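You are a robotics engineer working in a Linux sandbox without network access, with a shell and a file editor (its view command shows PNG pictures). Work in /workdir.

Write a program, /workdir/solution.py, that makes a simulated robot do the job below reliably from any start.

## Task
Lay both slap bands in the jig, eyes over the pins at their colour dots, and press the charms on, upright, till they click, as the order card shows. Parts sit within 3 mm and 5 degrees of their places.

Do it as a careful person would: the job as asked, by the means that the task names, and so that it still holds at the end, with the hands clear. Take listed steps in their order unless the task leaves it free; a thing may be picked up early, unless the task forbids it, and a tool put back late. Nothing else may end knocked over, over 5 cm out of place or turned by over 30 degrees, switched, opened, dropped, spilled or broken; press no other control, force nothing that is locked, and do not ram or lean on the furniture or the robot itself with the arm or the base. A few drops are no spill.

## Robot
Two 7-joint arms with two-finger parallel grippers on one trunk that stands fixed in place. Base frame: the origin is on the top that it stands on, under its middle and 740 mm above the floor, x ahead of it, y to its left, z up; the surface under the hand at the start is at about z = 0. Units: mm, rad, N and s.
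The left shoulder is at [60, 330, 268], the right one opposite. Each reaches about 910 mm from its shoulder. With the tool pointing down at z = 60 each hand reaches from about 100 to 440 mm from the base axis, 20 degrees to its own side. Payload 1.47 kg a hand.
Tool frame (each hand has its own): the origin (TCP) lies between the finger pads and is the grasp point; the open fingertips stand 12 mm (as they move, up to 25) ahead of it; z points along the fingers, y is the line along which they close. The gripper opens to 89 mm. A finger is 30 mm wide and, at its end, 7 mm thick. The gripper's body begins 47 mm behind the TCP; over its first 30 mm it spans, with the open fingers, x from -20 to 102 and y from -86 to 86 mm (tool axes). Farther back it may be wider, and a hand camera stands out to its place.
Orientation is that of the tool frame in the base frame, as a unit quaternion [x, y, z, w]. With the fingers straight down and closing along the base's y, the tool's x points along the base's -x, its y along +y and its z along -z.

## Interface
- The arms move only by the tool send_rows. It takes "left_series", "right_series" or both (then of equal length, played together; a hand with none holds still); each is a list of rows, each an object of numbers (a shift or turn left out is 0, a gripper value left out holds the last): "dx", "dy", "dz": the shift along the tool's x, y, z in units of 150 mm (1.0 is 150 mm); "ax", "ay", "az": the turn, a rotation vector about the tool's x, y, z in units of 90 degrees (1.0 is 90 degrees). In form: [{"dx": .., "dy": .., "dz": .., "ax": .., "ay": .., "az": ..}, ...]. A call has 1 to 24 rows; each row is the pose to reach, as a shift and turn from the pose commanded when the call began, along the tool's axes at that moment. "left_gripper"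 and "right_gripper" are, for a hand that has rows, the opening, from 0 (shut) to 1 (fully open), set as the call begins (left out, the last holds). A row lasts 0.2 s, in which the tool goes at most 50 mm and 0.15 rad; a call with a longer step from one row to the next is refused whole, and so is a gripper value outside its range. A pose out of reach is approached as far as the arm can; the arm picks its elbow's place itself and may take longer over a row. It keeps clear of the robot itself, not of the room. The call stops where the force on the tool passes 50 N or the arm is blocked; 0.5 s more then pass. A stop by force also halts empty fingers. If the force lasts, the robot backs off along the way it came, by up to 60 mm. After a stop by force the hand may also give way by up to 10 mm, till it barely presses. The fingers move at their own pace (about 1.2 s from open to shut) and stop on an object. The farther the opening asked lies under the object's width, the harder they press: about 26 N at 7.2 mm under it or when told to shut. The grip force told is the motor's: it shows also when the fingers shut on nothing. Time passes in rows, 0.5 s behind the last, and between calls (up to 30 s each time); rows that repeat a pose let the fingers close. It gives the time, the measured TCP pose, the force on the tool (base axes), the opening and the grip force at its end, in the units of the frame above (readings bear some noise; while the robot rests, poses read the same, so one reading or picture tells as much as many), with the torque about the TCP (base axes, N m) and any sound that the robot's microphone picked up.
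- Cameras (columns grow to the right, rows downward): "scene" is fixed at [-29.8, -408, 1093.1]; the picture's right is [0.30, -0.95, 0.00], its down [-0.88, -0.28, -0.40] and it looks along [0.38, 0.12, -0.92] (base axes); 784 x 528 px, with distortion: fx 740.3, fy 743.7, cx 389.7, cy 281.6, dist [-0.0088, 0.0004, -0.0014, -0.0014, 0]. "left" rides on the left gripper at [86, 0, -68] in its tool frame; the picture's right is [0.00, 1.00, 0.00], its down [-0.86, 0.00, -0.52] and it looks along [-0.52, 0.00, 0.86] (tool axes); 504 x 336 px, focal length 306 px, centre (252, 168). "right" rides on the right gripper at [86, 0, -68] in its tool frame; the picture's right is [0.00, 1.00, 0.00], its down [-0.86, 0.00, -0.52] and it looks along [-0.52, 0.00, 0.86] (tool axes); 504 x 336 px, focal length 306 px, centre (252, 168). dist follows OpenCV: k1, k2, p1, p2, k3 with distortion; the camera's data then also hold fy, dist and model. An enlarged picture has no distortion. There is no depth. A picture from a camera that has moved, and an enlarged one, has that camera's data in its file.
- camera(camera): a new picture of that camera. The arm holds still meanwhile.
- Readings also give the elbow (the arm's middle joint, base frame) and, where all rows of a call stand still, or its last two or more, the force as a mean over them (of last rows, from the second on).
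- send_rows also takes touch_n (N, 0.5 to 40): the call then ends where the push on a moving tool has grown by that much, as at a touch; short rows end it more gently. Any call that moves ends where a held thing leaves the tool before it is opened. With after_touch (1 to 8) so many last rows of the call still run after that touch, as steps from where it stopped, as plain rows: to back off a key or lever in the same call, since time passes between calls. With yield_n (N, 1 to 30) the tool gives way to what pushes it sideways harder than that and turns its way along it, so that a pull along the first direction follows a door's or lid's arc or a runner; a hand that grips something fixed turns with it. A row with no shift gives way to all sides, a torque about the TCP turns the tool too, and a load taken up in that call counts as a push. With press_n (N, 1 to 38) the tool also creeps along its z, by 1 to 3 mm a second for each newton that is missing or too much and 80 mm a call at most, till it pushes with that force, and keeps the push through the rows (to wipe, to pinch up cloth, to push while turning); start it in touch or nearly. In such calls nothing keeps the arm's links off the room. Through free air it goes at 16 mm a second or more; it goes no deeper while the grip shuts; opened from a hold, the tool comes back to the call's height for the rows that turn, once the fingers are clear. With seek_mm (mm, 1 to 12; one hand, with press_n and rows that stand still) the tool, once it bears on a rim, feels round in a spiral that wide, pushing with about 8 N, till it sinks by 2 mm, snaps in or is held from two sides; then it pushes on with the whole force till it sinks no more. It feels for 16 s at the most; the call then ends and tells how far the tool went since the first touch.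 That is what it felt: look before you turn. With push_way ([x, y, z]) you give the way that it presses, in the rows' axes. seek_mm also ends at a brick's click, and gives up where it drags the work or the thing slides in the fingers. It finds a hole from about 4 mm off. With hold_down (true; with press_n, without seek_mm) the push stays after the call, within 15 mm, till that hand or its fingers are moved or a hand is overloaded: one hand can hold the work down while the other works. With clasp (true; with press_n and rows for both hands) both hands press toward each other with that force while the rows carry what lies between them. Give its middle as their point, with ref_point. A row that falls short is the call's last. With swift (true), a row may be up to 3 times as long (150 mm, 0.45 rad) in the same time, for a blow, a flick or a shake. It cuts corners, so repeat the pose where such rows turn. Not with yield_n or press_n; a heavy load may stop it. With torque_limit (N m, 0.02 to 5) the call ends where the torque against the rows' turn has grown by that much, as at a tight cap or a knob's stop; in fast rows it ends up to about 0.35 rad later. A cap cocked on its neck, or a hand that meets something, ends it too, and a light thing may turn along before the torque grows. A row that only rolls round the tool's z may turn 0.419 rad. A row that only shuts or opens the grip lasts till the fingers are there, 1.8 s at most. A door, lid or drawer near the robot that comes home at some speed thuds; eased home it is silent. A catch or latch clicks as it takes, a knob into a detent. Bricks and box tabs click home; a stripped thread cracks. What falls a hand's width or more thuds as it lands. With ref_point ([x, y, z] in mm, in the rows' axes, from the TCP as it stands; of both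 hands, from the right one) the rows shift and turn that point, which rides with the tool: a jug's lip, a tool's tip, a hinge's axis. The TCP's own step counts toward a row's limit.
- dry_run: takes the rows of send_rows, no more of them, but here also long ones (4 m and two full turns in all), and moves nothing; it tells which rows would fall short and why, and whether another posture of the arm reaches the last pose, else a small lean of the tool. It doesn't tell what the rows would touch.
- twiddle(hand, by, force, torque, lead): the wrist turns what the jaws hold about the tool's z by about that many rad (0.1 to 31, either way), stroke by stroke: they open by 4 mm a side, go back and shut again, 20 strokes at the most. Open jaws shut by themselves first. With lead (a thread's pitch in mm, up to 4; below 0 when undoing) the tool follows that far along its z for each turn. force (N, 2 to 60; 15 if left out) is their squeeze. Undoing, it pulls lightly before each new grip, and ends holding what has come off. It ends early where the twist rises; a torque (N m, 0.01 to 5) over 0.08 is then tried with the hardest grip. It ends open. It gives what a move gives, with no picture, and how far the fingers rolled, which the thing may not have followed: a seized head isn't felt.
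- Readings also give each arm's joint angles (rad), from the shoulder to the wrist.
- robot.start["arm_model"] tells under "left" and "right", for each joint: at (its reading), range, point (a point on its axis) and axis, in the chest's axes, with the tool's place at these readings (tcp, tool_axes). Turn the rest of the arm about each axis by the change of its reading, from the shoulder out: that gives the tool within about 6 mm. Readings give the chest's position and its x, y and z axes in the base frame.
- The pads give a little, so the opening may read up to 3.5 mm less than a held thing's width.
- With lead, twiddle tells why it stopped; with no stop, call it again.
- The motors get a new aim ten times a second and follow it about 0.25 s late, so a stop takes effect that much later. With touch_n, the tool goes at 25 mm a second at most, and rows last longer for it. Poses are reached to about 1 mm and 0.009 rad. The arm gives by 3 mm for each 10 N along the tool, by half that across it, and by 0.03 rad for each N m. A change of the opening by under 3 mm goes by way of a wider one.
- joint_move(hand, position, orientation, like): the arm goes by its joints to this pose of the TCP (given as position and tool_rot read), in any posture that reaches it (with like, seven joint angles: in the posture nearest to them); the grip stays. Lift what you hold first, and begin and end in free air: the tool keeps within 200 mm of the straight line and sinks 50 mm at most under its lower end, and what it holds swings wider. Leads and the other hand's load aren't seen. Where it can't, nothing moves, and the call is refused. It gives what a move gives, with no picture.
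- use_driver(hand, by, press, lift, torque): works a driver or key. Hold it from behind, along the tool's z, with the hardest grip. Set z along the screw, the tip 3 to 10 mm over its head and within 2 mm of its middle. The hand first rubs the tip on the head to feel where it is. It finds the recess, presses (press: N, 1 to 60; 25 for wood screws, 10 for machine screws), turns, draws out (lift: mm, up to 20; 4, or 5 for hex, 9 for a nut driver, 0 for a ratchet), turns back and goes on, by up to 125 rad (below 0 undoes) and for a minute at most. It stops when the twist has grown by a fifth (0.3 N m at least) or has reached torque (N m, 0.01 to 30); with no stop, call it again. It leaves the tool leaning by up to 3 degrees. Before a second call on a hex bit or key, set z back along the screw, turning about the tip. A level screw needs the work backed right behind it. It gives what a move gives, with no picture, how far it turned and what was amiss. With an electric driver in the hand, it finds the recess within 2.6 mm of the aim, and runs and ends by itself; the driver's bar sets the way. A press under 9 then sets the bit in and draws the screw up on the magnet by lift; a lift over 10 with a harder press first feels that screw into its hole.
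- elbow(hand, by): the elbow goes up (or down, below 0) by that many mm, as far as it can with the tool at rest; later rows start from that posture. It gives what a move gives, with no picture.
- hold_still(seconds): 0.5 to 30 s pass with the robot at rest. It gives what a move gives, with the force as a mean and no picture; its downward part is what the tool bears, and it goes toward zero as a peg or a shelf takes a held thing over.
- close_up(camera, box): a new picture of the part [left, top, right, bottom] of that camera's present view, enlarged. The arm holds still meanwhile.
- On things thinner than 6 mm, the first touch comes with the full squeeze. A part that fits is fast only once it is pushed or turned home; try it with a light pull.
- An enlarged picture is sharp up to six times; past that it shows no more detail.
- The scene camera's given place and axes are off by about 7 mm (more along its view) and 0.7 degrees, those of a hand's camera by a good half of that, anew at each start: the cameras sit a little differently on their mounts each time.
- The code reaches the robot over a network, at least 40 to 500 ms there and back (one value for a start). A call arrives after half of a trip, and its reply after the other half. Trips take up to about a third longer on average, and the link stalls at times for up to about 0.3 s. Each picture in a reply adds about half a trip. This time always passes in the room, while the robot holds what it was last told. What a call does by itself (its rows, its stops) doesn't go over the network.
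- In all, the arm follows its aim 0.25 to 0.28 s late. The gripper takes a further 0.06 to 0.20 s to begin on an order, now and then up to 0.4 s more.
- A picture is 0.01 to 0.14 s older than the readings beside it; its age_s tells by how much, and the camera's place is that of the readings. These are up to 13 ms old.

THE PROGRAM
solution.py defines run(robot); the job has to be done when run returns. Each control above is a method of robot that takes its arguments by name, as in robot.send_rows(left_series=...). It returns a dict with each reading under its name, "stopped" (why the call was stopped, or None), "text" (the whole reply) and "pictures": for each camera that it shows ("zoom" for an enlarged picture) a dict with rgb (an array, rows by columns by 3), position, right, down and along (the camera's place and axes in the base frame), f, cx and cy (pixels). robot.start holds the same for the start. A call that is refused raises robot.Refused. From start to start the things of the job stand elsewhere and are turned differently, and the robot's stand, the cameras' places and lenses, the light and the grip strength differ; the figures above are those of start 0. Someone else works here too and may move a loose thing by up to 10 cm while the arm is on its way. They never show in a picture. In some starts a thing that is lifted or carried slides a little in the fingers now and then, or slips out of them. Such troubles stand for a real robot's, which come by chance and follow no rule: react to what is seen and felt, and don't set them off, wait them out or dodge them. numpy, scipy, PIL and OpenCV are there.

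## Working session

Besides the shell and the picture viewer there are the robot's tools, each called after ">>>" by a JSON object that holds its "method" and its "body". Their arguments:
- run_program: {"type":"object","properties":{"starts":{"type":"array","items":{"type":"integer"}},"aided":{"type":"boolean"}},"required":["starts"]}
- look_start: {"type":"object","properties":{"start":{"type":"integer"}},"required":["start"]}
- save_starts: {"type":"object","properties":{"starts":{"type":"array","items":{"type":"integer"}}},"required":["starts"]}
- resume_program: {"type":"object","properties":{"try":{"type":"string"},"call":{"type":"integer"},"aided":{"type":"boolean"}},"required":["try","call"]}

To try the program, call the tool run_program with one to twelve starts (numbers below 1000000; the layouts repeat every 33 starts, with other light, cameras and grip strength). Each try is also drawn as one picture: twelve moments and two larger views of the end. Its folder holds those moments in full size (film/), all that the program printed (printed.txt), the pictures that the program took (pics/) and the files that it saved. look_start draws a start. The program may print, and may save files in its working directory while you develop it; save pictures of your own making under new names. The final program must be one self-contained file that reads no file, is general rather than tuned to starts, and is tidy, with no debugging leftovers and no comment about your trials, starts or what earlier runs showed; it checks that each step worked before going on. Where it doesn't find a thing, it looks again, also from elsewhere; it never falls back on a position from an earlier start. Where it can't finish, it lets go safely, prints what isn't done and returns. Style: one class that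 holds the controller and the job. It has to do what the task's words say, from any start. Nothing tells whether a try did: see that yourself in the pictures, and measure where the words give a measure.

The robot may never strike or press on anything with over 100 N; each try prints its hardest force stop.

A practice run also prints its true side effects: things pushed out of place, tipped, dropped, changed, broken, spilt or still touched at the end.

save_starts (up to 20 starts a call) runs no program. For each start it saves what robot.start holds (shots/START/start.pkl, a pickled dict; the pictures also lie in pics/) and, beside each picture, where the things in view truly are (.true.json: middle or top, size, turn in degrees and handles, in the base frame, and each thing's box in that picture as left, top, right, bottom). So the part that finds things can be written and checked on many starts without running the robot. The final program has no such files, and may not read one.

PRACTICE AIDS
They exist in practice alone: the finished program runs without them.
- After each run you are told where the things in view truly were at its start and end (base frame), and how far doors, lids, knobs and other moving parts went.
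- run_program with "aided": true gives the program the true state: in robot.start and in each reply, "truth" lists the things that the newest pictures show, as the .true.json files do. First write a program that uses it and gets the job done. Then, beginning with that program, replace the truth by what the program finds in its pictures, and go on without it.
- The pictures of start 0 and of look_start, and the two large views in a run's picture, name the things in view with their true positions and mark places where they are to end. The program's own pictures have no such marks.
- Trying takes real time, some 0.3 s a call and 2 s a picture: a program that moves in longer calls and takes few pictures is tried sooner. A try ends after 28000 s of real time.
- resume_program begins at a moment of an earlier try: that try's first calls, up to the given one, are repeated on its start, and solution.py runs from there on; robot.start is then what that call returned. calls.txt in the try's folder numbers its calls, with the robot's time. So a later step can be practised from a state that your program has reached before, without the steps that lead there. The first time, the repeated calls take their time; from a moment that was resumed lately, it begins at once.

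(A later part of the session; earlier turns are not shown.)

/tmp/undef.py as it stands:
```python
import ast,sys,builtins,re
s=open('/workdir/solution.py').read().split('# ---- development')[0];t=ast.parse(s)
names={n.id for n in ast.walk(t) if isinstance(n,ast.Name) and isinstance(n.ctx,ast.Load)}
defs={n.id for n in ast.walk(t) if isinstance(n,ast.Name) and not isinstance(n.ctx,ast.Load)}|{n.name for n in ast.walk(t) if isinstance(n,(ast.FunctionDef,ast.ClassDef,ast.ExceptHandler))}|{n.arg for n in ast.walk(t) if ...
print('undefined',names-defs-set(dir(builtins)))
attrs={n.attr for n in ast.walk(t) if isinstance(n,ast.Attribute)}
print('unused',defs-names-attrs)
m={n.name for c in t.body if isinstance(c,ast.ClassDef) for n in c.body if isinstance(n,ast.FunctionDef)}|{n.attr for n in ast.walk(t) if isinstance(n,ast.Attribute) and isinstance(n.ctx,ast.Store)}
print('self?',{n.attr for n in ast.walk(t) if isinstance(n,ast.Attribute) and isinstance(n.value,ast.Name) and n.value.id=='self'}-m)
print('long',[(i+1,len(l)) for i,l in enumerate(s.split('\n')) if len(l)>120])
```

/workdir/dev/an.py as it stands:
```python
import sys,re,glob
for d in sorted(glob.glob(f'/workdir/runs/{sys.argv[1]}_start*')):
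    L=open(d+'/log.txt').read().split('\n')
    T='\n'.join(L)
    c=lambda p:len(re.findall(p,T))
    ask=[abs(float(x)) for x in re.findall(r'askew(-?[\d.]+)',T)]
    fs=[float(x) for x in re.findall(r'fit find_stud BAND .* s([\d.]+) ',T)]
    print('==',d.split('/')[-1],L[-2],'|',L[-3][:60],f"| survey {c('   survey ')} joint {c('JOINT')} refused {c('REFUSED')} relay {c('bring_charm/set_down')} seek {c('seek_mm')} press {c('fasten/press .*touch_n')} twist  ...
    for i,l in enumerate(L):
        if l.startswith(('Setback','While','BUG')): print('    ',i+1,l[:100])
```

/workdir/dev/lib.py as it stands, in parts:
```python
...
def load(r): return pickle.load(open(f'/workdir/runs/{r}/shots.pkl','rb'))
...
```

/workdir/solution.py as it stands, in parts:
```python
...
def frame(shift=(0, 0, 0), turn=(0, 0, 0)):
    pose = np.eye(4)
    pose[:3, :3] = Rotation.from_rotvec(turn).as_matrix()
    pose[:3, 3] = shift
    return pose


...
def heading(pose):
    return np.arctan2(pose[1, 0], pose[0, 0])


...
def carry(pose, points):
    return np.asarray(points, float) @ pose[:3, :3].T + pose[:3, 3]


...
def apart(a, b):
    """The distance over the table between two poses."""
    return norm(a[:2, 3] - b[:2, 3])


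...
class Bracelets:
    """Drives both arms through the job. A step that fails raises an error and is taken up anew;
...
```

```bash
cd /tmp; cat > p3.py <<'E'
import sys,pickle,glob,time
exec(open('/workdir/solution.py').read().split('# ---- development recorder')[0])
R=[];J=[]
for p in sorted(glob.glob('/tmp/state_*.pkl')):
    job=Bracelets.__new__(Bracelets);job.__dict__.update(pickle.load(open(p,'rb')))
    J.append((job.jig[0,3],job.jig[1,3],np.degrees(heading(job.jig))))
    foot=carry(job.card,[(0,-140,0)])[0];ex=job.card[:3,0].copy();ex[2]=0;ex/=norm(ex);ey=np.array([-ex[1],ex[0],0])
    for s in job.spots:
        d=s-foot;u,v=d@ex,d@ey
        du=max(-199-u,u-221,0);dv=max(-v,v-160,0)
        R.append((np.hypot(du,dv),u,v,p[11:-4],s[:2].round().tolist(),any(apart(c.pose,frame(s))<20 for c in job.charms)))
R=[r for r in R if r[-1]];R.sort()
seen=set()
for r in R[:60]:
    k=(r[3],round(r[1]/30),round(r[2]/30))
    if k not in seen: seen.add(k);print(np.round(r[:3]),r[3:5])
print(sorted(set(tuple(int(round(x)) for x in j) for j in J)))
E
python3 p3.py | head -40
```

```text
[ 27. 226. -27.] ('026_start106', [471.0, -431.0])
[ 28.   5. -28.] ('026_start103', [471.0, -127.0])
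[ 28. 225. -28.] ('026_start106', [470.0, -430.0])
[  31. -222.  -20.] ('026_start106', [515.0, 15.0])
[  35. -222.  -27.] ('027_start158', [523.0, 439.0])
[ 35. 181. -35.] ('027_start158', [506.0, 36.0])
[ 38. 259.  11.] ('025_start31', [518.0, 32.0])
[  39. -151.  -39.] ('027_start149', [454.0, 494.0])
[  39. -226.  -28.] ('027_start158', [522.0, 443.0])
[  40. -236.  -14.] ('026_start106', [522.0, 28.0])
[ 41. 248. -30.] ('025_start32', [456.0, -438.0])
[  41. -234.  -22.] ('025_start27', [463.0, 89.0])
[  43. -238.  -18.] ('027_start149', [459.0, 584.0])
[ 44. 178. -44.] ('026_start113', [478.0, -535.0])
[  44. -185.  -44.] ('027_start161', [454.0, -147.0])
[  45. -227.  -35.] ('025_start24', [467.0, 32.0])
[ 48. -65. -48.] ('026_start121', [456.0, -71.0])
[ 48. 181. -48.] ('026_start113', [474.0, -537.0])
[  48. -121.  -48.] ('027_start141', [484.0, -62.0])
[  48. -154.  -48.] ('025_start51', [485.0, -76.0])
[  49. -124.  -49.] ('027_start138', [481.0, 376.0])
[ 50. -85. -50.] ('026_start102', [458.0, 460.0])
[  50. -249.   24.] ('026_start100', [483.0, 47.0])
[  51. -250.   29.] ('027_start143', [507.0, 55.0])
[ 52. 252. -42.] ('026_start120', [461.0, -426.0])
[  53. -157.  -53.] ('026_start102', [454.0, 532.0])
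[ 56. 202. -56.] ('026_start100', [407.0, -406.0])
[  56. -255.   99.] ('027_start143', [576.0, 70.0])
[  56. -236.  -42.] ('026_start121', [452.0, 101.0])
[ 57. 277.  -7.] ('025_start51', [518.0, -508.0])
[  58. -257.   99.] ('027_start143', [575.0, 71.0])
[ 58. -96. -58.] ('027_start143', [442.0, -110.0])
[  59. -258.   -2.] ('027_start141', [520.0, 78.0])
[  59. -208.  -58.] ('027_start138', [459.0, 457.0])
[ 59. 228. -59.] ('026_start113', [461.0, -584.0])
[ 60. 260. -45.] ('026_start112', [399.0, -19.0])
[(260, -245, 75), (260, -143, 144), (263, -172, -174), (266, -176, 0), (273, -244, -169), (276, -181, -8), (278, -119, 167), (279, -133, -173), (283, -216, -163), (284, 276, 175), (288, 279, 173), (292, -180, 19), (301, -151, -90), (302, -148, -89), (302, 220, -164), (303, -250, -90), (303, -249, -90), (303, -150, -89), (303, 227, -179), (308, -120, -175), (309, 239, 21), (314, 259, 16), (321, 292, -172), (322, -168, -19), (328, -241, 11), (329, 234, 1), (331, -163, 39), (340, 250, 180)]
```

View /workdir/runs/027_start143/film.png

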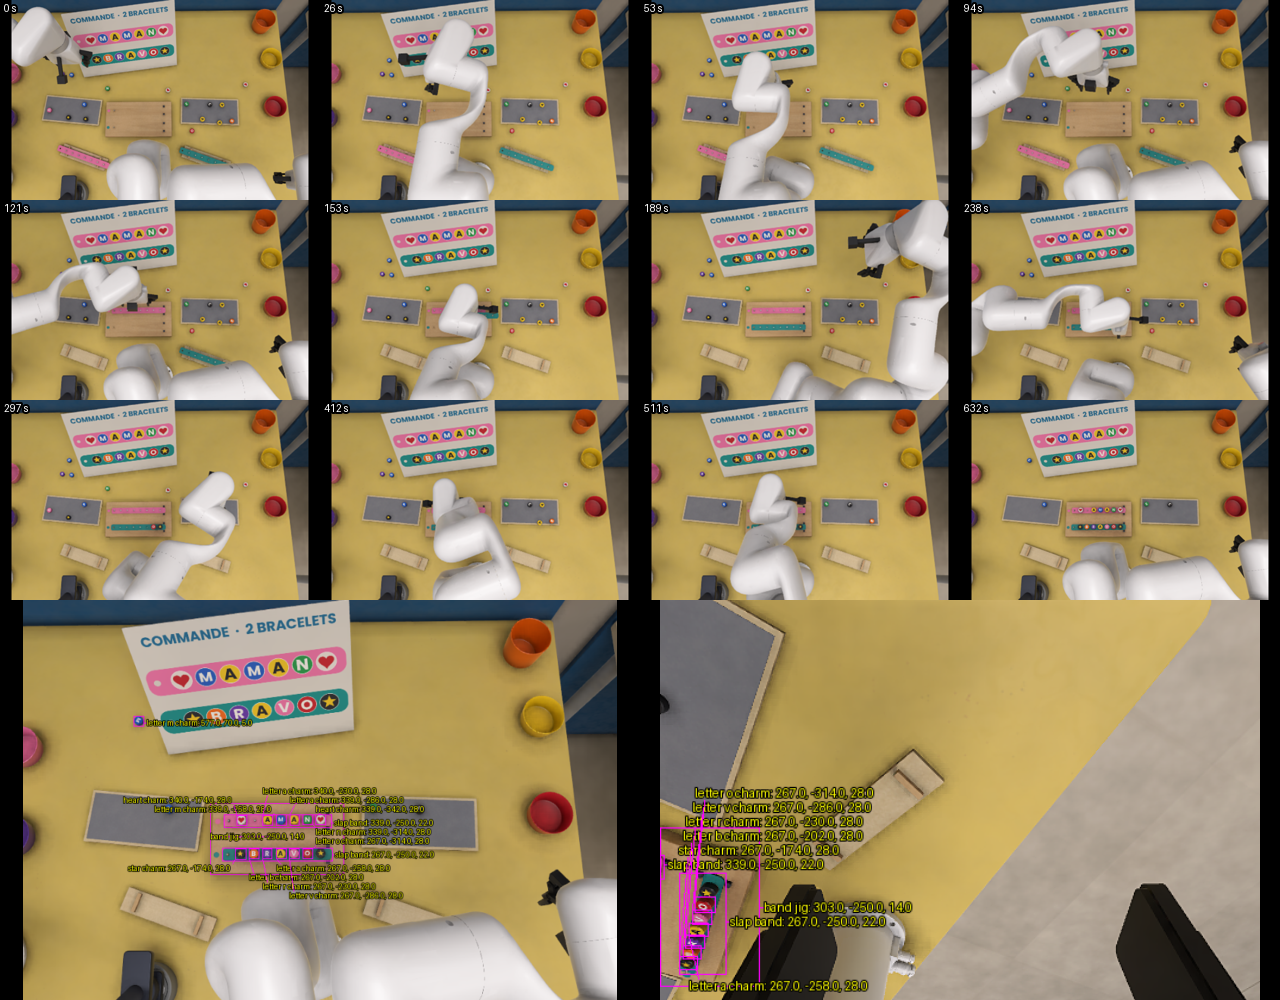

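```bash
cd /workdir && ls && cat dev/build.sh && dev/build.sh && cp solution.py /tmp/sol029.py && python3 /tmp/undef.py; wc -l solution.py
```

```text
dev
pics
plot_layouts.py
runs
shots
solution.py
src
src_v1
src_v2
src_v3
src_v4
src_v5
src_v5b
src_v6
src_v7
src_v8
start0
v
#!/bin/bash
cd /workdir; cat src/[a-h]_*.py > solution.py
[ "$1" = final ] || cat dev/tail.py >> solution.py
python3 -c "import ast;ast.parse(open('solution.py').read())" && wc -l solution.py
2013 solution.py
undefined set()
unused {None, '_', '__init__'}
self? set()
long []
2013 solution.py
```

>>> {"method": "run_program", "body": {"starts": [176,194,178,165,166,167,169,173,175,183,197,188]}}

```text
start 176: the program ran to its end; ended at 762 s after 594 calls; force stops 0; side effects: none; picture: runs/029_start176/film.png
truly, at the start (base frame, mm): band jig middle [303.0, -250.0, 14.0], turned -90.0 degrees; slap band middle [146.0, -23.0, 18.0], turned -110.0 degrees; slap band middle [134.0, -531.0, 18.0], turned -110.0 degrees; heart charm middle [455.0, -719.0, 5.0], turned 61.0 degrees; letter m charm middle [577.0, 70.0, 5.0], turned 154.0 degrees; letter a charm middle [362.0, -608.0, 12.0], turned -32.0 degrees; letter m charm middle [507.0, 55.0, 5.0], turned 76.0 degrees; letter a charm middle [285.0, -594.0, 12.0], turned 17.0 degrees; letter n charm middle [442.0, -109.0, 5.0], turned 94.0 degrees; heart charm middle [432.0, -377.0, 5.0], turned -132.0 degrees; star charm middle [312.0, 52.0, 12.0], turned 30.0 degrees; letter b charm middle [292.0, -646.0, 12.0], turned -25.0 degrees; letter r charm middle [512.0, 97.0, 5.0], turned 94.0 degrees; letter a charm middle [300.0, -522.0, 12.0], turned -173.0 degrees; letter v charm middle [345.0, 137.0, 12.0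], turned -178.0 degrees; letter o charm middle [252.0, -477.0, 5.0], turned 148.0 degrees
truly, at the end (base frame, mm): band jig middle [303.0, -250.0, 14.0], turned -90.0 degrees; slap band middle [339.0, -250.0, 22.0], turned -90.0 degrees; slap band middle [268.0, -250.0, 22.0], turned -90.0 degrees; heart charm middle [339.0, -341.0, 28.0], turned -91.0 degrees; letter m charm middle [339.0, -202.0, 28.0], turned -90.0 degrees; letter a charm middle [268.0, -258.0, 28.0], turned -89.0 degrees; letter m charm middle [339.0, -258.0, 28.0], turned -90.0 degrees; letter a charm middle [339.0, -286.0, 28.0], turned -90.0 degrees; letter n charm middle [339.0, -313.0, 28.0], turned 90.0 degrees; heart charm middle [339.0, -174.0, 28.0], turned -89.0 degrees; star charm middle [268.0, -174.0, 28.0], turned -17.0 degrees; letter b charm middle [268.0, -202.0, 28.0], turned -89.0 degrees; letter r charm middle [268.0, -230.0, 28.0], turned -90.0 degrees; letter a charm middle [339.0, -230.0, 28.0], turned -91.0 degrees; letter v charm middle [268.0, -286.0, 28.0], turned -89.0 degrees; letter o charm middle [268.0, -314.0, 28.0], turned -88.0 degrees
Setback: the thing is not in the fingers
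Both bands are laid and all charms are on.
real 737 sim 762.1

start 194: the program ran to its end; ended at 697 s after 582 calls; force stops 0; side effects: none; picture: runs/029_start194/film.png
truly, at the start (base frame, mm): band jig middle [266.0, -176.0, 14.0], turned 0.0 degrees; slap band middle [135.0, 57.0, 18.0], turned -105.0 degrees; slap band middle [147.0, -536.0, 18.0], turned -89.0 degrees; heart charm middle [458.0, -608.0, 5.0], turned 1.0 degrees; letter m charm middle [408.0, 198.0, 5.0], turned -60.0 degrees; letter a charm middle [397.0, -633.0, 12.0], turned 16.0 degrees; letter m charm middle [502.0, 76.0, 5.0], turned -65.0 degrees; letter a charm middle [327.0, -630.0, 12.0], turned -89.0 degrees; letter n charm middle [453.0, -147.0, 5.0], turned 95.0 degrees; heart charm middle [469.0, -508.0, 5.0], turned 28.0 degrees; star charm middle [317.0, 42.0, 12.0], turned -56.0 degrees; letter b charm middle [349.0, -667.0, 12.0], turned 50.0 degrees; letter r charm middle [436.0, 60.0, 5.0], turned -86.0 degrees; letter a charm middle [293.0, -555.0, 12.0], turned 143.0 degrees; letter v charm middle [293.0, 90.0, 12.0], turned 154.0 degrees; letter o charm middle [319.0, -507.0, 12.0], turned -46.0 degrees
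truly, at the end (base frame, mm): band jig middle [266.0, -176.0, 14.0], turned 0.0 degrees; slap band middle [267.0, -140.0, 22.0], turned 0.0 degrees; slap band middle [267.0, -211.0, 22.0], turned 0.0 degrees; heart charm middle [359.0, -140.0, 28.0], turned -1.0 degrees; letter m charm middle [219.0, -140.0, 28.0], turned 0.0 degrees; letter a charm middle [275.0, -211.0, 28.0], turned 0.0 degrees; letter m charm middle [275.0, -140.0, 28.0], turned 0.0 degrees; letter a charm middle [303.0, -140.0, 28.0], turned 0.0 degrees; letter n charm middle [331.0, -140.0, 28.0], turned 0.0 degrees; heart charm middle [191.0, -140.0, 28.0], turned -1.0 degrees; star charm middle [359.0, -211.0, 28.0], turned -72.0 degrees; letter b charm middle [219.0, -212.0, 28.0], turned 0.0 degrees; letter r charm middle [247.0, -212.0, 28.0], turned 1.0 degrees; letter a charm middle [247.0, -140.0, 28.0], turned -2.0 degrees; letter v charm middle [303.0, -211.0, 28.0], turned 0.0 degrees; letter o charm middle [331.0, -211.0, 28.0], turned -1.0 degrees

Both bands are laid and all charms are on.
real 694 sim 697.1

start 178: the program ran to its end; ended at 932 s after 737 calls; force stops 0; side effects: none; picture: runs/029_start178/film.png
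truly, at the start (base frame, mm): band jig middle [289.0, 278.0, 14.0], turned 173.0 degrees; slap band middle [153.0, 518.0, 18.0], turned -81.0 degrees; heart charm middle [406.0, -197.0, 10.0], turned 48.0 degrees; letter m charm middle [483.0, 743.0, 5.0], turned 173.0 degrees; letter a charm middle [476.0, -92.0, 5.0], turned -149.0 degrees; letter m charm middle [493.0, 521.0, 5.0], turned -30.0 degrees; letter a charm middle [282.0, -104.0, 10.0], turned 131.0 degrees; letter n charm middle [454.0, 464.0, 5.0], turned -63.0 degrees; heart charm middle [400.0, -21.0, 12.0], turned 90.0 degrees; star charm middle [349.0, 546.0, 12.0], turned 86.0 degrees; letter b charm middle [296.0, -204.0, 10.0], turned -87.0 degrees; letter r charm middle [445.0, 508.0, 5.0], turned 159.0 degrees; letter a charm middle [316.0, -75.0, 12.0], turned -67.0 degrees; letter v charm middle [291.0, 733.0, 5.0], turned 144.0 degrees; letter o charm middle [349.0, -28.0, 12.0], turned 145.0 degrees; star charm middle [312.0, 489.0, 12.0], turned -105.0 degrees
truly, at the end (base frame, mm): band jig middle [289.0, 279.0, 14.0], turned 174.0 degrees; slap band middle [285.0, 243.0, 22.0], turned 174.0 degrees; slap band middle [293.0, 315.0, 22.0], turned 174.0 degrees; heart charm middle [361.0, 235.0, 28.0], turned 174.0 degrees; letter m charm middle [333.0, 238.0, 28.0], turned 174.0 degrees; letter a charm middle [305.0, 241.0, 28.0], turned 174.0 degrees; letter m charm middle [277.0, 244.0, 28.0], turned 173.0 degrees; letter a charm middle [285.0, 316.0, 28.0], turned 174.0 degrees; letter n charm middle [222.0, 250.0, 28.0], turned 174.0 degrees; heart charm middle [194.0, 253.0, 28.0], turned 174.0 degrees; star charm middle [369.0, 307.0, 28.0], turned 29.0 degrees; letter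 b charm middle [341.0, 310.0, 28.0], turned 174.0 degrees; letter r charm middle [313.0, 313.0, 28.0], turned 174.0 degrees; letter a charm middle [250.0, 247.0, 28.0], turned 172.0 degrees; letter v charm middle [257.0, 319.0, 28.0], turned 173.0 degrees; letter o charm middle [230.0, 322.0, 28.0], turned 175.0 degrees
Setback: the thing is not in the fingers
Setback: no hand can take this charm to its stud
Both bands are laid and all charms are on.
real 858 sim 931.8

start 165: the program ran to its end; ended at 858 s after 742 calls; force stops 0; side effects: none; picture: runs/029_start165/film.png
truly, at the start (base frame, mm): band jig middle [260.0, -245.0, 14.0], turned 75.0 degrees; slap band middle [161.0, 47.0, 18.0], turned -62.0 degrees; slap band middle [219.0, -533.0, 18.0], turned -95.0 degrees; heart charm middle [395.0, -645.0, 12.0], turned 155.0 degrees; letter a charm middle [452.0, -532.0, 5.0], turned 85.0 degrees; letter m charm middle [509.0, 39.0, 5.0], turned -138.0 degrees; letter a charm middle [291.0, -609.0, 10.0], turned 85.0 degrees; letter n charm middle [469.0, -144.0, 5.0], turned -148.0 degrees; heart charm middle [392.0, -505.0, 12.0], turned 10.0 degrees; letter b charm middle [267.0, -713.0, 5.0], turned -75.0 degrees; letter r charm middle [459.0, -58.0, 5.0], turned 96.0 degrees; letter a charm middle [280.0, -535.0, 5.0], turned -83.0 degrees; letter o charm middle [326.0, -498.0, 12.0], turned -45.0 degrees; letter p charm middle [381.0, -1.0, 12.0], turned -37.0 degrees; beading board middle [353.0, 50.0, 4.0], turned -90.0 degrees; order card middle [644.0, -239.0, 133.0], turned -98.0 degrees
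truly, at the end (base frame, mm): band jig middle [260.0, -245.0, 14.0], turned 75.0 degrees; slap band middle [225.0, -236.0, 22.0], turned 75.0 degrees; slap band middle [295.0, -254.0, 22.0], turned 75.0 degrees; heart charm middle [249.0, -147.0, 28.0], turned 75.0 degrees; letter m charm middle [227.0, -228.0, 28.0], turned 75.0 degrees; letter a charm middle [297.0, -247.0, 28.0], turned 75.0 degrees; letter m charm middle [213.0, -282.0, 28.0], turned 75.0 degrees; letter a charm middle [235.0, -201.0, 28.0], turned 76.0 degrees; letter n charm middle [242.0, -174.0, 28.0], turned -105.0 degrees; heart charm middle [205.0, -309.0, 28.0], turned 75.0 degrees; star charm middle [275.0, -327.0, 28.0], turned 75.0 degrees; letter b charm middle [283.0, -301.0, 28.0], turned 75.0 degrees; letter r charm middle [290.0, -274.0, 28.0], turned 75.0 degrees; letter a charm middle [220.0, -255.0, 28.0], turned 75.0 degrees; letter v charm middle [305.0, -220.0, 28.0], turned 75.0 degrees; letter o charm middle [312.0, -193.0, 28.0], turned 75.0 degrees
Setback: no way to the next pose
Setback: no way to the next pose
Setback: the thing slipped out of the fingers
Both bands are laid and all charms are on.
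real 859 sim 857.8

start 166: the program ran to its end; ended at 656 s after 581 calls; force stops 0; side effects: none; picture: runs/029_start166/film.png
truly, at the start (base frame, mm): band jig middle [279.0, -133.0, 14.0], turned -173.0 degrees; slap band middle [215.0, 153.0, 18.0], turned -69.0 degrees; slap band middle [182.0, -408.0, 18.0], turned -83.0 degrees; heart charm middle [483.0, -634.0, 5.0], turned 14.0 degrees; letter m charm middle [437.0, 268.0, 5.0], turned -10.0 degrees; letter a charm middle [400.0, -567.0, 12.0], turned 117.0 degrees; letter m charm middle [410.0, 322.0, 5.0], turned -43.0 degrees; letter a charm middle [351.0, -511.0, 12.0], turned -63.0 degrees; letter n charm middle [485.0, 44.0, 5.0], turned 161.0 degrees; heart charm middle [408.0, -406.0, 12.0], turned -74.0 degrees; star charm middle [312.0, 160.0, 12.0], turned -179.0 degrees; letter b charm middle [235.0, -608.0, 5.0], turned -163.0 degrees; letter r charm middle [601.0, 89.0, 5.0], turned 8.0 degrees; letter a charm middle [342.0, -461.0, 12.0], turned -59.0 degrees; letter v charm middle [359.0, 254.0, 12.0], turned -86.0 degrees; letter o charm middle [352.0, -407.0, 12.0], turned -57.0 degrees
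truly, at the end (base frame, mm): band jig middle [279.0, -133.0, 14.0], turned -173.0 degrees; slap band middle [284.0, -169.0, 22.0], turned -173.0 degrees; slap band middle [275.0, -97.0, 22.0], turned -173.0 degrees; heart charm middle [359.0, -160.0, 28.0], turned -173.0 degrees; letter m charm middle [276.0, -170.0, 28.0], turned -173.0 degrees; letter a charm middle [248.0, -173.0, 28.0], turned -173.0 degrees; letter m charm middle [331.0, -163.0, 28.0], turned -173.0 degrees; letter a charm middle [267.0, -98.0, 28.0], turned -173.0 degrees; letter n charm middle [220.0, -176.0, 28.0], turned -174.0 degrees; heart charm middle [192.0, -180.0, 28.0], turned -173.0 degrees; star charm middle [184.0, -107.0, 28.0], turned -173.0 degrees; letter b charm middle [323.0, -91.0, 28.0], turned -173.0 degrees; letter r charm middle [295.0, -94.0, 28.0], turned -173.0 degrees; letter a charm middle [304.0, -166.0, 28.0], turned -173.0 degrees; letter v charm middle [240.0, -101.0, 28.0], turned -173.0 degrees; letter o charm middle [212.0, -104.0, 28.0], turned 7.0 degrees

Both bands are laid and all charms are on.
real 690 sim 656.0

start 167: the program ran to its end; ended at 762 s after 571 calls; force stops 0; side effects: none; picture: runs/029_start167/film.png
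truly, at the start (base frame, mm): band jig middle [283.0, -198.0, 14.0], turned -13.0 degrees; slap band middle [183.0, 34.0, 18.0], turned -56.0 degrees; slap band middle [164.0, -562.0, 18.0], turned -100.0 degrees; heart charm middle [464.0, -588.0, 5.0], turned 30.0 degrees; letter m charm middle [294.0, 233.0, 5.0], turned 154.0 degrees; letter a charm middle [353.0, -588.0, 12.0], turned 73.0 degrees; letter m charm middle [518.0, 95.0, 5.0], turned -109.0 degrees; letter a charm middle [283.0, -577.0, 12.0], turned -5.0 degrees; letter n charm middle [447.0, -46.0, 5.0], turned -79.0 degrees; heart charm middle [470.0, -465.0, 5.0], turned 128.0 degrees; star charm middle [325.0, 50.0, 12.0], turned -59.0 degrees; letter b charm middle [168.0, -717.0, 5.0], turned -88.0 degrees; letter r charm middle [408.0, 55.0, 12.0], turned -104.0 degrees; letter a charm middle [309.0, -535.0, 12.0], turned -66.0 degrees; letter v charm middle [298.0, 118.0, 12.0], turned 105.0 degrees; letter o charm middle [285.0, -459.0, 12.0], turned 45.0 degrees
truly, at the end (base frame, mm): band jig middle [283.0, -198.0, 14.0], turned -13.0 degrees; slap band middle [291.0, -163.0, 22.0], turned -13.0 degrees; slap band middle [274.0, -233.0, 22.0], turned -13.0 degrees; heart charm middle [380.0, -184.0, 28.0], turned -13.0 degrees; letter m charm middle [299.0, -165.0, 28.0], turned -14.0 degrees; letter a charm middle [271.0, -159.0, 28.0], turned -13.0 degrees; letter m charm middle [244.0, -152.0, 28.0], turned -13.0 degrees; letter a charm middle [326.0, -171.0, 28.0], turned -13.0 degrees; letter n charm middle [353.0, -178.0, 28.0], turned -13.0 degrees; heart charm middle [217.0, -146.0, 28.0], turned -13.0 degrees; star charm middle [364.0, -254.0, 28.0], turned -85.0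 degrees; letter b charm middle [228.0, -222.0, 28.0], turned -13.0 degrees; letter r charm middle [255.0, -228.0, 28.0], turned -13.0 degrees; letter a charm middle [282.0, -234.0, 28.0], turned -14.0 degrees; letter v charm middle [309.0, -241.0, 28.0], turned -15.0 degrees; letter o charm middle [337.0, -247.0, 28.0], turned -13.0 degrees
Setback: the thing slipped out of the fingers
Both bands are laid and all charms are on.
real 736 sim 761.7

start 169: the program ran to its end; ended at 682 s after 643 calls; force stops 0; side effects: none; picture: runs/029_start169/film.png
truly, at the start (base frame, mm): band jig middle [303.0, -150.0, 14.0], turned -90.0 degrees; slap band middle [112.0, 40.0, 18.0], turned -74.0 degrees; slap band middle [161.0, -449.0, 18.0], turned -93.0 degrees; heart charm middle [444.0, -547.0, 10.0], turned -55.0 degrees; letter m charm middle [403.0, 306.0, 5.0], turned -117.0 degrees; letter a charm middle [428.0, -496.0, 12.0], turned 64.0 degrees; letter m charm middle [454.0, 135.0, 5.0], turned 56.0 degrees; letter a charm middle [321.0, -522.0, 10.0], turned 131.0 degrees; letter n charm middle [471.0, -125.0, 5.0], turned 22.0 degrees; heart charm middle [445.0, -405.0, 9.0], turned -92.0 degrees; star charm middle [322.0, 146.0, 12.0], turned -56.0 degrees; letter b charm middle [265.0, -613.0, 5.0], turned 92.0 degrees; letter r charm middle [405.0, 174.0, 12.0], turned -96.0 degrees; letter a charm middle [354.0, -456.0, 12.0], turned -68.0 degrees; letter v charm middle [353.0, 200.0, 12.0], turned -156.0 degrees; letter o charm middle [285.0, -340.0, 5.0], turned 156.0 degrees
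truly, at the end (base frame, mm): band jig middle [303.0, -150.0, 14.0], turned -90.0 degrees; slap band middle [339.0, -150.0, 22.0], turned -90.0 degrees; slap band middle [267.0, -150.0, 22.0], turned -90.0 degrees; heart charm middle [339.0, -242.0, 28.0], turned -90.0 degrees; letter m charm middle [340.0, -102.0, 28.0], turned -90.0 degrees; letter a charm middle [267.0, -158.0, 28.0], turned -90.0 degrees; letter m charm middle [339.0, -158.0, 28.0], turned -90.0 degrees; letter a charm middle [339.0, -130.0, 28.0], turned -90.0 degrees; letter n charm middle [339.0, -214.0, 28.0], turned 90.0 degrees; heart charm middle [340.0, -74.0, 28.0], turned -91.0 degrees; star charm middle [266.0, -242.0, 28.0], turned -90.0 degrees; letter b charm middle [267.0, -102.0, 28.0], turned -90.0 degrees; letter r charm middle [267.0, -130.0, 28.0], turned -90.0 degrees; letter a charm middle [339.0, -186.0, 28.0], turned -89.0 degrees; letter v charm middle [267.0, -186.0, 28.0], turned -90.0 degrees; letter o charm middle [267.0, -214.0, 28.0], turned -90.0 degrees

Both bands are laid and all charms are on.
real 717 sim 682.4

start 173: the program ran to its end; ended at 794 s after 648 calls; force stops 0; side effects: none; picture: runs/029_start173/film.png
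truly, at the start (base frame, mm): band jig middle [303.0, 226.0, 14.0], turned -179.0 degrees; slap band middle [172.0, 459.0, 18.0], turned -83.0 degrees; heart charm middle [544.0, -184.0, 5.0], turned 9.0 degrees; letter m charm middle [366.0, 674.0, 12.0], turned -180.0 degrees; letter a charm middle [522.0, -11.0, 5.0], turned 38.0 degrees; letter m charm middle [435.0, 577.0, 5.0], turned 98.0 degrees; letter a charm middle [355.0, -151.0, 12.0], turned -151.0 degrees; letter n charm middle [441.0, 376.0, 5.0], turned -50.0 degrees; heart charm middle [442.0, -7.0, 5.0], turned -125.0 degrees; star charm middle [291.0, 526.0, 10.0], turned 169.0 degrees; letter b charm middle [225.0, -155.0, 5.0], turned -178.0 degrees; letter r charm middle [449.0, 486.0, 5.0], turned -145.0 degrees; letter a charm middle [282.0, -34.0, 5.0], turned 45.0 degrees; letter v charm middle [326.0, 602.0, 12.0], turned -64.0 degrees; letter o charm middle [307.0, 34.0, 12.0], turned 172.0 degrees; star charm middle [327.0, 478.0, 12.0], turned -153.0 degrees
truly, at the end (base frame, mm): band jig middle [303.0, 226.0, 14.0], turned -179.0 degrees; slap band middle [303.0, 189.0, 22.0], turned -179.0 degrees; slap band middle [302.0, 262.0, 22.0], turned -179.0 degrees; heart charm middle [379.0, 190.0, 28.0], turned 180.0 degrees; letter m charm middle [295.0, 189.0, 28.0], turned -180.0 degrees; letter a charm middle [267.0, 189.0, 28.0], turned -179.0 degrees; letter m charm middle [351.0, 190.0, 28.0], turned -179.0 degrees; letter n charm middle [239.0, 189.0, 28.0], turned -180.0 degrees; heart charm middle [211.0, 188.0, 28.0], turned -179.0 degrees; star charm middle [378.0, 263.0, 28.0], turned -35.0 degrees; letter r charm middle [322.0, 262.0, 28.0], turned -179.0 degrees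; letter v charm middle [266.0, 262.0, 28.0], turned -178.0 degrees; letter o charm middle [238.0, 261.0, 28.0], turned -178.0 degrees; star charm middle [210.0, 261.0, 28.0], turned 108.0 degrees; bead dish middle [328.0, -634.0, 20.0], turned -90.0 degrees; band rest middle [172.0, 459.0, 8.0], turned -83.0 degrees
Setback: the thing slipped out of the fingers
Setback: the thing slipped out of the fingers
Both bands are laid and all charms are on.
real 762 sim 793.7

start 175: the program ran to its end; ended at 648 s after 557 calls; force stops 0; side effects: none; picture: runs/029_start175/film.png
truly, at the start (base frame, mm): band jig middle [324.0, -178.0, 14.0], turned 164.0 degrees; slap band middle [164.0, 80.0, 18.0], turned -119.0 degrees; slap band middle [194.0, -435.0, 18.0], turned -106.0 degrees; heart charm middle [563.0, -513.0, 5.0], turned 91.0 degrees; letter m charm middle [524.0, 312.0, 5.0], turned 103.0 degrees; letter a charm middle [372.0, -513.0, 12.0], turned -25.0 degrees; letter m charm middle [419.0, 167.0, 12.0], turned -126.0 degrees; letter a charm middle [317.0, -517.0, 12.0], turned -67.0 degrees; letter n charm middle [407.0, 5.0, 12.0], turned -112.0 degrees; heart charm middle [361.0, -411.0, 12.0], turned -51.0 degrees; star charm middle [342.0, 101.0, 12.0], turned -53.0 degrees; letter b charm middle [480.0, -664.0, 5.0], turned 149.0 degrees; letter r charm middle [399.0, 118.0, 12.0], turned -127.0 degrees; letter a charm middle [326.0, -473.0, 12.0], turned 155.0 degrees; letter v charm middle [301.0, 140.0, 9.0], turned -122.0 degrees; letter o charm middle [308.0, -415.0, 12.0], turned -40.0 degrees
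truly, at the end (base frame, mm): band jig middle [324.0, -178.0, 14.0], turned 164.0 degrees; slap band middle [315.0, -212.0, 22.0], turned 164.0 degrees; slap band middle [335.0, -143.0, 22.0], turned 164.0 degrees; heart charm middle [226.0, -187.0, 28.0], turned 166.0 degrees; letter m charm middle [307.0, -210.0, 28.0], turned 164.0 degrees; letter a charm middle [327.0, -141.0, 28.0], turned 166.0 degrees; letter m charm middle [361.0, -225.0, 28.0], turned 164.0 degrees; letter a charm middle [280.0, -202.0, 28.0], turned 162.0 degrees; letter n charm middle [253.0, -195.0, 28.0], turned 164.0 degrees; heart charm middle [388.0, -233.0, 28.0], turned 163.0 degrees; star charm middle [246.0, -118.0, 28.0], turned -52.0 degrees; letter b charm middle [381.0, -157.0, 28.0], turned 164.0 degrees; letter r charm middle [354.0, -149.0, 28.0], turned 164.0 degrees; letter a charm middle [334.0, -218.0, 28.0], turned 164.0 degrees; letter v charm middle [300.0, -133.0, 28.0], turned 162.0 degrees; letter o charm middle [273.0, -126.0, 28.0], turned -15.0 degrees
Setback: the thing is not in the fingers
Both bands are laid and all charms are on.
real 649 sim 647.6

start 183: the program ran to its end; ended at 898 s after 711 calls; force stops 0; side effects: none; picture: runs/029_start183/film.png
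truly, at the start (base frame, mm): band jig middle [328.0, -240.0, 14.0], turned 11.0 degrees; slap band middle [143.0, 51.0, 18.0], turned -98.0 degrees; slap band middle [106.0, -501.0, 18.0], turned -58.0 degrees; heart charm middle [415.0, -736.0, 5.0], turned -99.0 degrees; letter m charm middle [373.0, 218.0, 5.0], turned -38.0 degrees; letter a charm middle [518.0, -512.0, 5.0], turned -134.0 degrees; letter m charm middle [446.0, 161.0, 5.0], turned -39.0 degrees; letter a charm middle [319.0, -601.0, 12.0], turned -71.0 degrees; letter n charm middle [485.0, -73.0, 5.0], turned -141.0 degrees; heart charm middle [312.0, -385.0, 5.0], turned 178.0 degrees; star charm middle [319.0, 15.0, 12.0], turned 30.0 degrees; letter b charm middle [243.0, -705.0, 5.0], turned -56.0 degrees; letter r charm middle [476.0, 41.0, 5.0], turned -3.0 degrees; letter a charm middle [348.0, -506.0, 12.0], turned -124.0 degrees; letter v charm middle [298.0, 133.0, 12.0], turned 66.0 degrees; letter o charm middle [288.0, -478.0, 12.0], turned 178.0 degrees
truly, at the end (base frame, mm): band jig middle [328.0, -240.0, 14.0], turned 11.0 degrees; slap band middle [322.0, -204.0, 22.0], turned 11.0 degrees; slap band middle [335.0, -276.0, 22.0], turned 11.0 degrees; heart charm middle [412.0, -187.0, 28.0], turned 10.0 degrees; letter m charm middle [275.0, -213.0, 28.0], turned 11.0 degrees; letter a charm middle [357.0, -198.0, 28.0], turned 11.0 degrees; letter m charm middle [330.0, -203.0, 28.0], turned 11.0 degrees; letter a charm middle [343.0, -274.0, 28.0], turned 12.0 degrees; letter n charm middle [385.0, -193.0, 28.0], turned -169.0 degrees; heart charm middle [247.0, -218.0, 28.0], turned 12.0 degrees; star charm middle [426.0, -259.0, 28.0], turned 10.0 degrees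; letter b charm middle [288.0, -284.0, 28.0], turned 11.0 degrees; letter r charm middle [316.0, -279.0, 28.0], turned 10.0 degrees; letter a charm middle [302.0, -208.0, 28.0], turned 12.0 degrees; letter v charm middle [371.0, -269.0, 28.0], turned 11.0 degrees; letter o charm middle [398.0, -264.0, 28.0], turned -168.0 degrees
Setback: the band is not seen in its place
Setback: the band is not seen in its place
Setback: the band is not seen in its place
Setback: the band is not seen in its place
Setback: the band is not seen in its place
Setback: the band is not seen in its place
Not done: charm 7 of band 1
real 810 sim 898.2

start 197: the program ran to its end; ended at 821 s after 669 calls; force stops 0; side effects: none; picture: runs/029_start197/film.png
truly, at the start (base frame, mm): band jig middle [263.0, -172.0, 14.0], turned -173.0 degrees; slap band middle [173.0, 112.0, 18.0], turned -57.0 degrees; slap band middle [180.0, -479.0, 18.0], turned -64.0 degrees; heart charm middle [428.0, -604.0, 5.0], turned -139.0 degrees; letter m charm middle [372.0, 237.0, 12.0], turned -67.0 degrees; letter a charm middle [454.0, -445.0, 5.0], turned -21.0 degrees; letter m charm middle [487.0, 123.0, 5.0], turned -171.0 degrees; letter a charm middle [333.0, -472.0, 12.0], turned -71.0 degrees; letter n charm middle [405.0, -22.0, 5.0], turned 16.0 degrees; heart charm middle [419.0, -363.0, 10.0], turned 18.0 degrees; star charm middle [318.0, 135.0, 12.0], turned -58.0 degrees; letter b charm middle [237.0, -659.0, 5.0], turned -62.0 degrees; letter r charm middle [373.0, 136.0, 12.0], turned -43.0 degrees; letter a charm middle [348.0, -424.0, 12.0], turned 85.0 degrees; letter v charm middle [355.0, 192.0, 12.0], turned 145.0 degrees; letter o charm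 middle [237.0, -328.0, 5.0], turned -16.0 degrees
truly, at the end (base frame, mm): band jig middle [263.0, -172.0, 14.0], turned -173.0 degrees; slap band middle [268.0, -208.0, 22.0], turned -173.0 degrees; slap band middle [258.0, -136.0, 22.0], turned -173.0 degrees; heart charm middle [343.0, -199.0, 28.0], turned -173.0 degrees; letter m charm middle [260.0, -209.0, 28.0], turned -173.0 degrees; letter a charm middle [288.0, -206.0, 28.0], turned -174.0 degrees; letter m charm middle [315.0, -203.0, 28.0], turned -174.0 degrees; letter a charm middle [250.0, -137.0, 28.0], turned -173.0 degrees; letter n charm middle [204.0, -215.0, 28.0], turned 7.0 degrees; heart charm middle [176.0, -219.0, 28.0], turned -173.0 degrees; star charm middle [167.0, -146.0, 28.0], turned -102.0 degrees; letter b charm middle [306.0, -130.0, 28.0], turned -174.0 degrees; letter r charm middle [278.0, -133.0, 28.0], turned -174.0 degrees; letter a charm middle [232.0, -212.0, 28.0], turned -174.0 degrees; letter v charm middle [223.0, -140.0, 28.0], turned -173.0 degrees; letter o charm middle [195.0, -143.0, 28.0], turned 6.0 degrees
Setback: the thing is not in the fingers
Setback: the thing slipped out of the fingers
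Both bands are laid and all charms are on.
real 799 sim 820.9

start 188: the program ran to its end; ended at 661 s after 594 calls; force stops 0; side effects: none; picture: runs/029_start188/film.png
truly, at the start (base frame, mm): band jig middle [303.0, -250.0, 14.0], turned -90.0 degrees; slap band middle [102.0, 20.0, 18.0], turned -79.0 degrees; slap band middle [152.0, -519.0, 18.0], turned -122.0 degrees; heart charm middle [367.0, -662.0, 12.0], turned 144.0 degrees; letter m charm middle [522.0, 172.0, 5.0], turned 122.0 degrees; letter a charm middle [408.0, -587.0, 12.0], turned -94.0 degrees; letter m charm middle [378.0, 124.0, 12.0], turned 96.0 degrees; letter a charm middle [282.0, -605.0, 5.0], turned -126.0 degrees; letter n charm middle [438.0, -118.0, 5.0], turned 175.0 degrees; heart charm middle [443.0, -449.0, 5.0], turned -60.0 degrees; star charm middle [310.0, 60.0, 12.0], turned -58.0 degrees; letter b charm middle [240.0, -653.0, 5.0], turned -91.0 degrees; letter r charm middle [447.0, 90.0, 5.0], turned 129.0 degrees; letter a charm middle [341.0, -545.0, 12.0], turned -68.0 degrees; letter v charm middle [310.0, 112.0, 12.0], turned -64.0 degrees; letter o charm middle [314.0, -491.0, 12.0], turned 19.0 degrees
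truly, at the end (base frame, mm): band jig middle [303.0, -250.0, 14.0], turned -90.0 degrees; slap band middle [339.0, -251.0, 22.0], turned -90.0 degrees; slap band middle [268.0, -250.0, 22.0], turned -90.0 degrees; heart charm middle [339.0, -343.0, 28.0], turned -90.0 degrees; letter m charm middle [339.0, -203.0, 28.0], turned -90.0 degrees; letter a charm middle [339.0, -231.0, 28.0], turned -89.0 degrees; letter m charm middle [339.0, -259.0, 28.0], turned -90.0 degrees; letter a charm middle [268.0, -258.0, 28.0], turned -90.0 degrees; letter n charm middle [339.0, -315.0, 28.0], turned 90.0 degrees; heart charm middle [339.0, -175.0, 28.0], turned -91.0 degrees; star charm middle [268.0, -174.0, 28.0], turned -90.0 degrees; letter b charm middle [268.0, -202.0, 28.0], turned -89.0 degrees; letter r charm middle [268.0, -230.0, 28.0], turned -90.0 degrees; letter a charm middle [339.0, -287.0, 28.0], turned -89.0 degrees; letter v charm middle [268.0, -286.0, 28.0], turned -91.0 degrees; letter o charm middle [268.0, -314.0, 28.0], turned 89.0 degrees

Both bands are laid and all charms are on.
real 673 sim 660.7
```

```bash
cd /workdir && python3 dev/an.py 029 2>&1 | cut -c1-220 | head -60; grep -n -i "band\|Setback" runs/029_start183/log.txt | tail -40 | cut -c1-220
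```

```text
== 029_start165 real 859 sim 857.8 | Both bands are laid and all charms are on. | survey 2 joint 15 refused 1 relay 4 seek 9 press 2 twist 0 bandtry 3 chkF 0 pop 0 minstud 0.46
     298 Setback: no way to the next pose
     352 Setback: no way to the next pose
     469 Setback: the thing slipped out of the fingers
== 029_start166 real 690 sim 656.0 | Both bands are laid and all charms are on. | survey 2 joint 6 refused 0 relay 0 seek 5 press 3 twist 1 bandtry 2 chkF 0 pop 0 minstud 0.75
== 029_start167 real 736 sim 761.7 | Both bands are laid and all charms are on. | survey 2 joint 3 refused 0 relay 0 seek 9 press 1 twist 0 bandtry 2 chkF 0 pop 0 minstud 0.62
     535 Setback: the thing slipped out of the fingers
== 029_start169 real 717 sim 682.4 | Both bands are laid and all charms are on. | survey 2 joint 4 refused 0 relay 3 seek 7 press 1 twist 1 bandtry 4 chkF 0 pop 0 minstud 0.77
== 029_start173 real 762 sim 793.7 | Both bands are laid and all charms are on. | survey 2 joint 7 refused 0 relay 1 seek 6 press 2 twist 0 bandtry 2 chkF 0 pop 0 minstud 0.7
     124 Setback: the thing slipped out of the fingers
     633 Setback: the thing slipped out of the fingers
== 029_start175 real 649 sim 647.6 | Both bands are laid and all charms are on. | survey 2 joint 3 refused 0 relay 1 seek 7 press 1 twist 0 bandtry 2 chkF 0 pop 0 minstud 0.62
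     531 Setback: the thing is not in the fingers
== 029_start176 real 737 sim 762.1 | Both bands are laid and all charms are on. | survey 2 joint 3 refused 0 relay 1 seek 6 press 1 twist 1 bandtry 2 chkF 0 pop 0 minstud 0.75
     667 Setback: the thing is not in the fingers
== 029_start178 real 858 sim 931.8 | Both bands are laid and all charms are on. | survey 2 joint 14 refused 0 relay 7 seek 7 press 1 twist 0 bandtry 4 chkF 0 pop 0 minstud 0.65
     571 Setback: the thing is not in the fingers
     580 Setback: no hand can take this charm to its stud
== 029_start183 real 810 sim 898.2 | Not done: charm 7 of band 1 | survey 2 joint 7 refused 0 relay 0 seek 5 press 4 twist 1 bandtry 4 chkF 0 pop 0 minstud 0.22
     791 Setback: the band is not seen in its place
     868 Setback: the band is not seen in its place
     945 Setback: the band is not seen in its place
     1172 Setback: the band is not seen in its place
     1249 Setback: the band is not seen in its place
     1328 Setback: the band is not seen in its place
== 029_start188 real 673 sim 660.7 | Both bands are laid and all charms are on. | survey 2 joint 5 refused 0 relay 1 seek 3 press 2 twist 0 bandtry 4 chkF 0 pop 0 minstud 0.75
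== 029_start194 real 694 sim 697.1 | Both bands are laid and all charms are on. | survey 2 joint 4 refused 0 relay 1 seek 8 press 2 twist 0 bandtry 2 chkF 0 pop 0 minstud 0.57
== 029_start197 real 799 sim 820.9 | Both bands are laid and all charms are on. | survey 2 joint 6 refused 0 relay 2 seek 4 press 2 twist 4 bandtry 2 chkF 0 pop 0 minstud 0.77
     249 Setback: the thing is not in the fingers
     272 Setback: the thing slipped out of the fingers
1218:#670 pic check_band/measure_on_stud right [136, 86, 262, 170]
1227:#671 pic check_band/measure_on_stud right [95, 86, 221, 170]
1236:#672 pic check_band/measure_on_stud right [55, 87, 181, 171]
1245:   check_band True cpu0.9
1248:   fit find_stud BAND 320.7 -203.7 23.0 y10.09 t0.0 d[-0.1  1.3  0. ] s0.34 [0.3, 0.0, 0.0, 0.0, 0.0, 0.0, 0.0, 0.0, 0.0]
1249:Setback: the band is not seen in its place
1251:#678 t862.5 JOINT check_band/look_down_on/take_posture right like[-0.6, -0.3, -0.0, 2.4, 0.0, 0.9, -1.3] got[-0.6, -0.6, 0.0, 2.6, -0.0, 1.2, -1.3] 
1252:#680 t865.3 check_band/look_down_on R9 [320.1, -202.1, 155.8] F[0.5, 0.2, -0.3] w88.9 {'gripper': 1.0} 
1253:#681 pic check_band/look_down_on right [0, 0, 504, 336]
1255:   fit check_band BAND 321.9 -203.8 24.5 y10.03 t0.0 d[0.5 0.5 1.5] s0.66 [1.0, 0.3, 0.0, 0.0, 0.0, 0.0, 0.0, 0.0, 0.0]
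1256:#683 t870.8 check_band/look_down_on R20 [322.0, -206.6, 157.4] F[0.8, -0.5, -0.9] w88.9 {'gripper': 1.0} 
1257:#684 t872.2 check_band/look_down_on R3 [322.5, -207.6, 157.1] F[0.0, 0.6, 0.6] w88.9 {'gripper': 1.0} 
1258:#685 pic check_band/look_down_on right [0, 0, 504, 336]
1260:   fit check_band BAND 321.6 -204.8 24.5 y10.12 t0.0 d[0.7 0.3 1.5] s0.83 [1.0, 0.7, 0.0, 0.0, 0.0, 0.0, 0.0, 0.0, 0.0]
1261:#686 pic check_band/measure_on_stud right [298, 83, 424, 167]
1270:#687 pic check_band/measure_on_stud right [258, 83, 384, 167]
1279:#688 pic check_band/measure_on_stud right [217, 84, 343, 168]
1288:#689 pic check_band/measure_on_stud right [177, 85, 303, 169]
1297:#690 pic check_band/measure_on_stud right [136, 85, 262, 169]
1306:#691 pic check_band/measure_on_stud right [96, 86, 222, 170]
1315:#692 pic check_band/measure_on_stud right [56, 86, 182, 170]
1324:   check_band True cpu0.9
1327:   fit find_stud BAND 320.4 -203.8 23.0 y10.08 t0.0 d[-0.3  1.5  0. ] s0.42 [0.4, 0.0, 0.0, 0.0, 0.0, 0.0, 0.0, 0.0, 0.0]
1328:Setback: the band is not seen in its place
1329:#697 t883.5 check_band/look_down_on R12 [320.4, -202.5, 156.1] F[-1.4, 0.4, 0.1] w88.7 {'gripper': 1.0} 
1330:#698 pic check_band/look_down_on right [0, 0, 504, 336]
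1332:   fit check_band BAND 322.0 -203.8 24.7 y10.01 t0.0 d[0.4 0.8 1.7] s0.67 [1.0, 0.3, 0.0, 0.0, 0.0, 0.0, 0.0, 0.0, 0.0]
1333:#700 t888.9 check_band/look_down_on R20 [322.9, -206.8, 155.9] F[0.2, -0.2, -0.8] w88.7 {'gripper': 1.0} 
1334:#701 t890.3 check_band/look_down_on R3 [322.8, -207.0, 155.8] F[-0.7, 1.1, -0.3] w88.7 {'gripper': 1.0} 
1335:#702 pic check_band/look_down_on right [0, 0, 504, 336]
1337:   fit check_band BAND 321.7 -204.6 24.6 y10.12 t0.0 d[0.6 0.3 1.6] s0.82 [1.0, 0.7, 0.0, 0.0, 0.0, 0.0, 0.0, 0.0, 0.0]
1338:#703 pic check_band/measure_on_stud right [299, 84, 425, 168]
1347:#704 pic check_band/measure_on_stud right [258, 84, 384, 168]
1356:#705 pic check_band/measure_on_stud right [217, 85, 343, 169]
1365:#706 pic check_band/measure_on_stud right [177, 85, 303, 169]
1374:#707 pic check_band/measure_on_stud right [136, 86, 262, 170]
1383:#708 pic check_band/measure_on_stud right [95, 87, 221, 171]
1392:#709 pic check_band/measure_on_stud right [55, 87, 181, 171]
1401:   check_band True cpu0.9
1403:Not done: charm 7 of band 1
```

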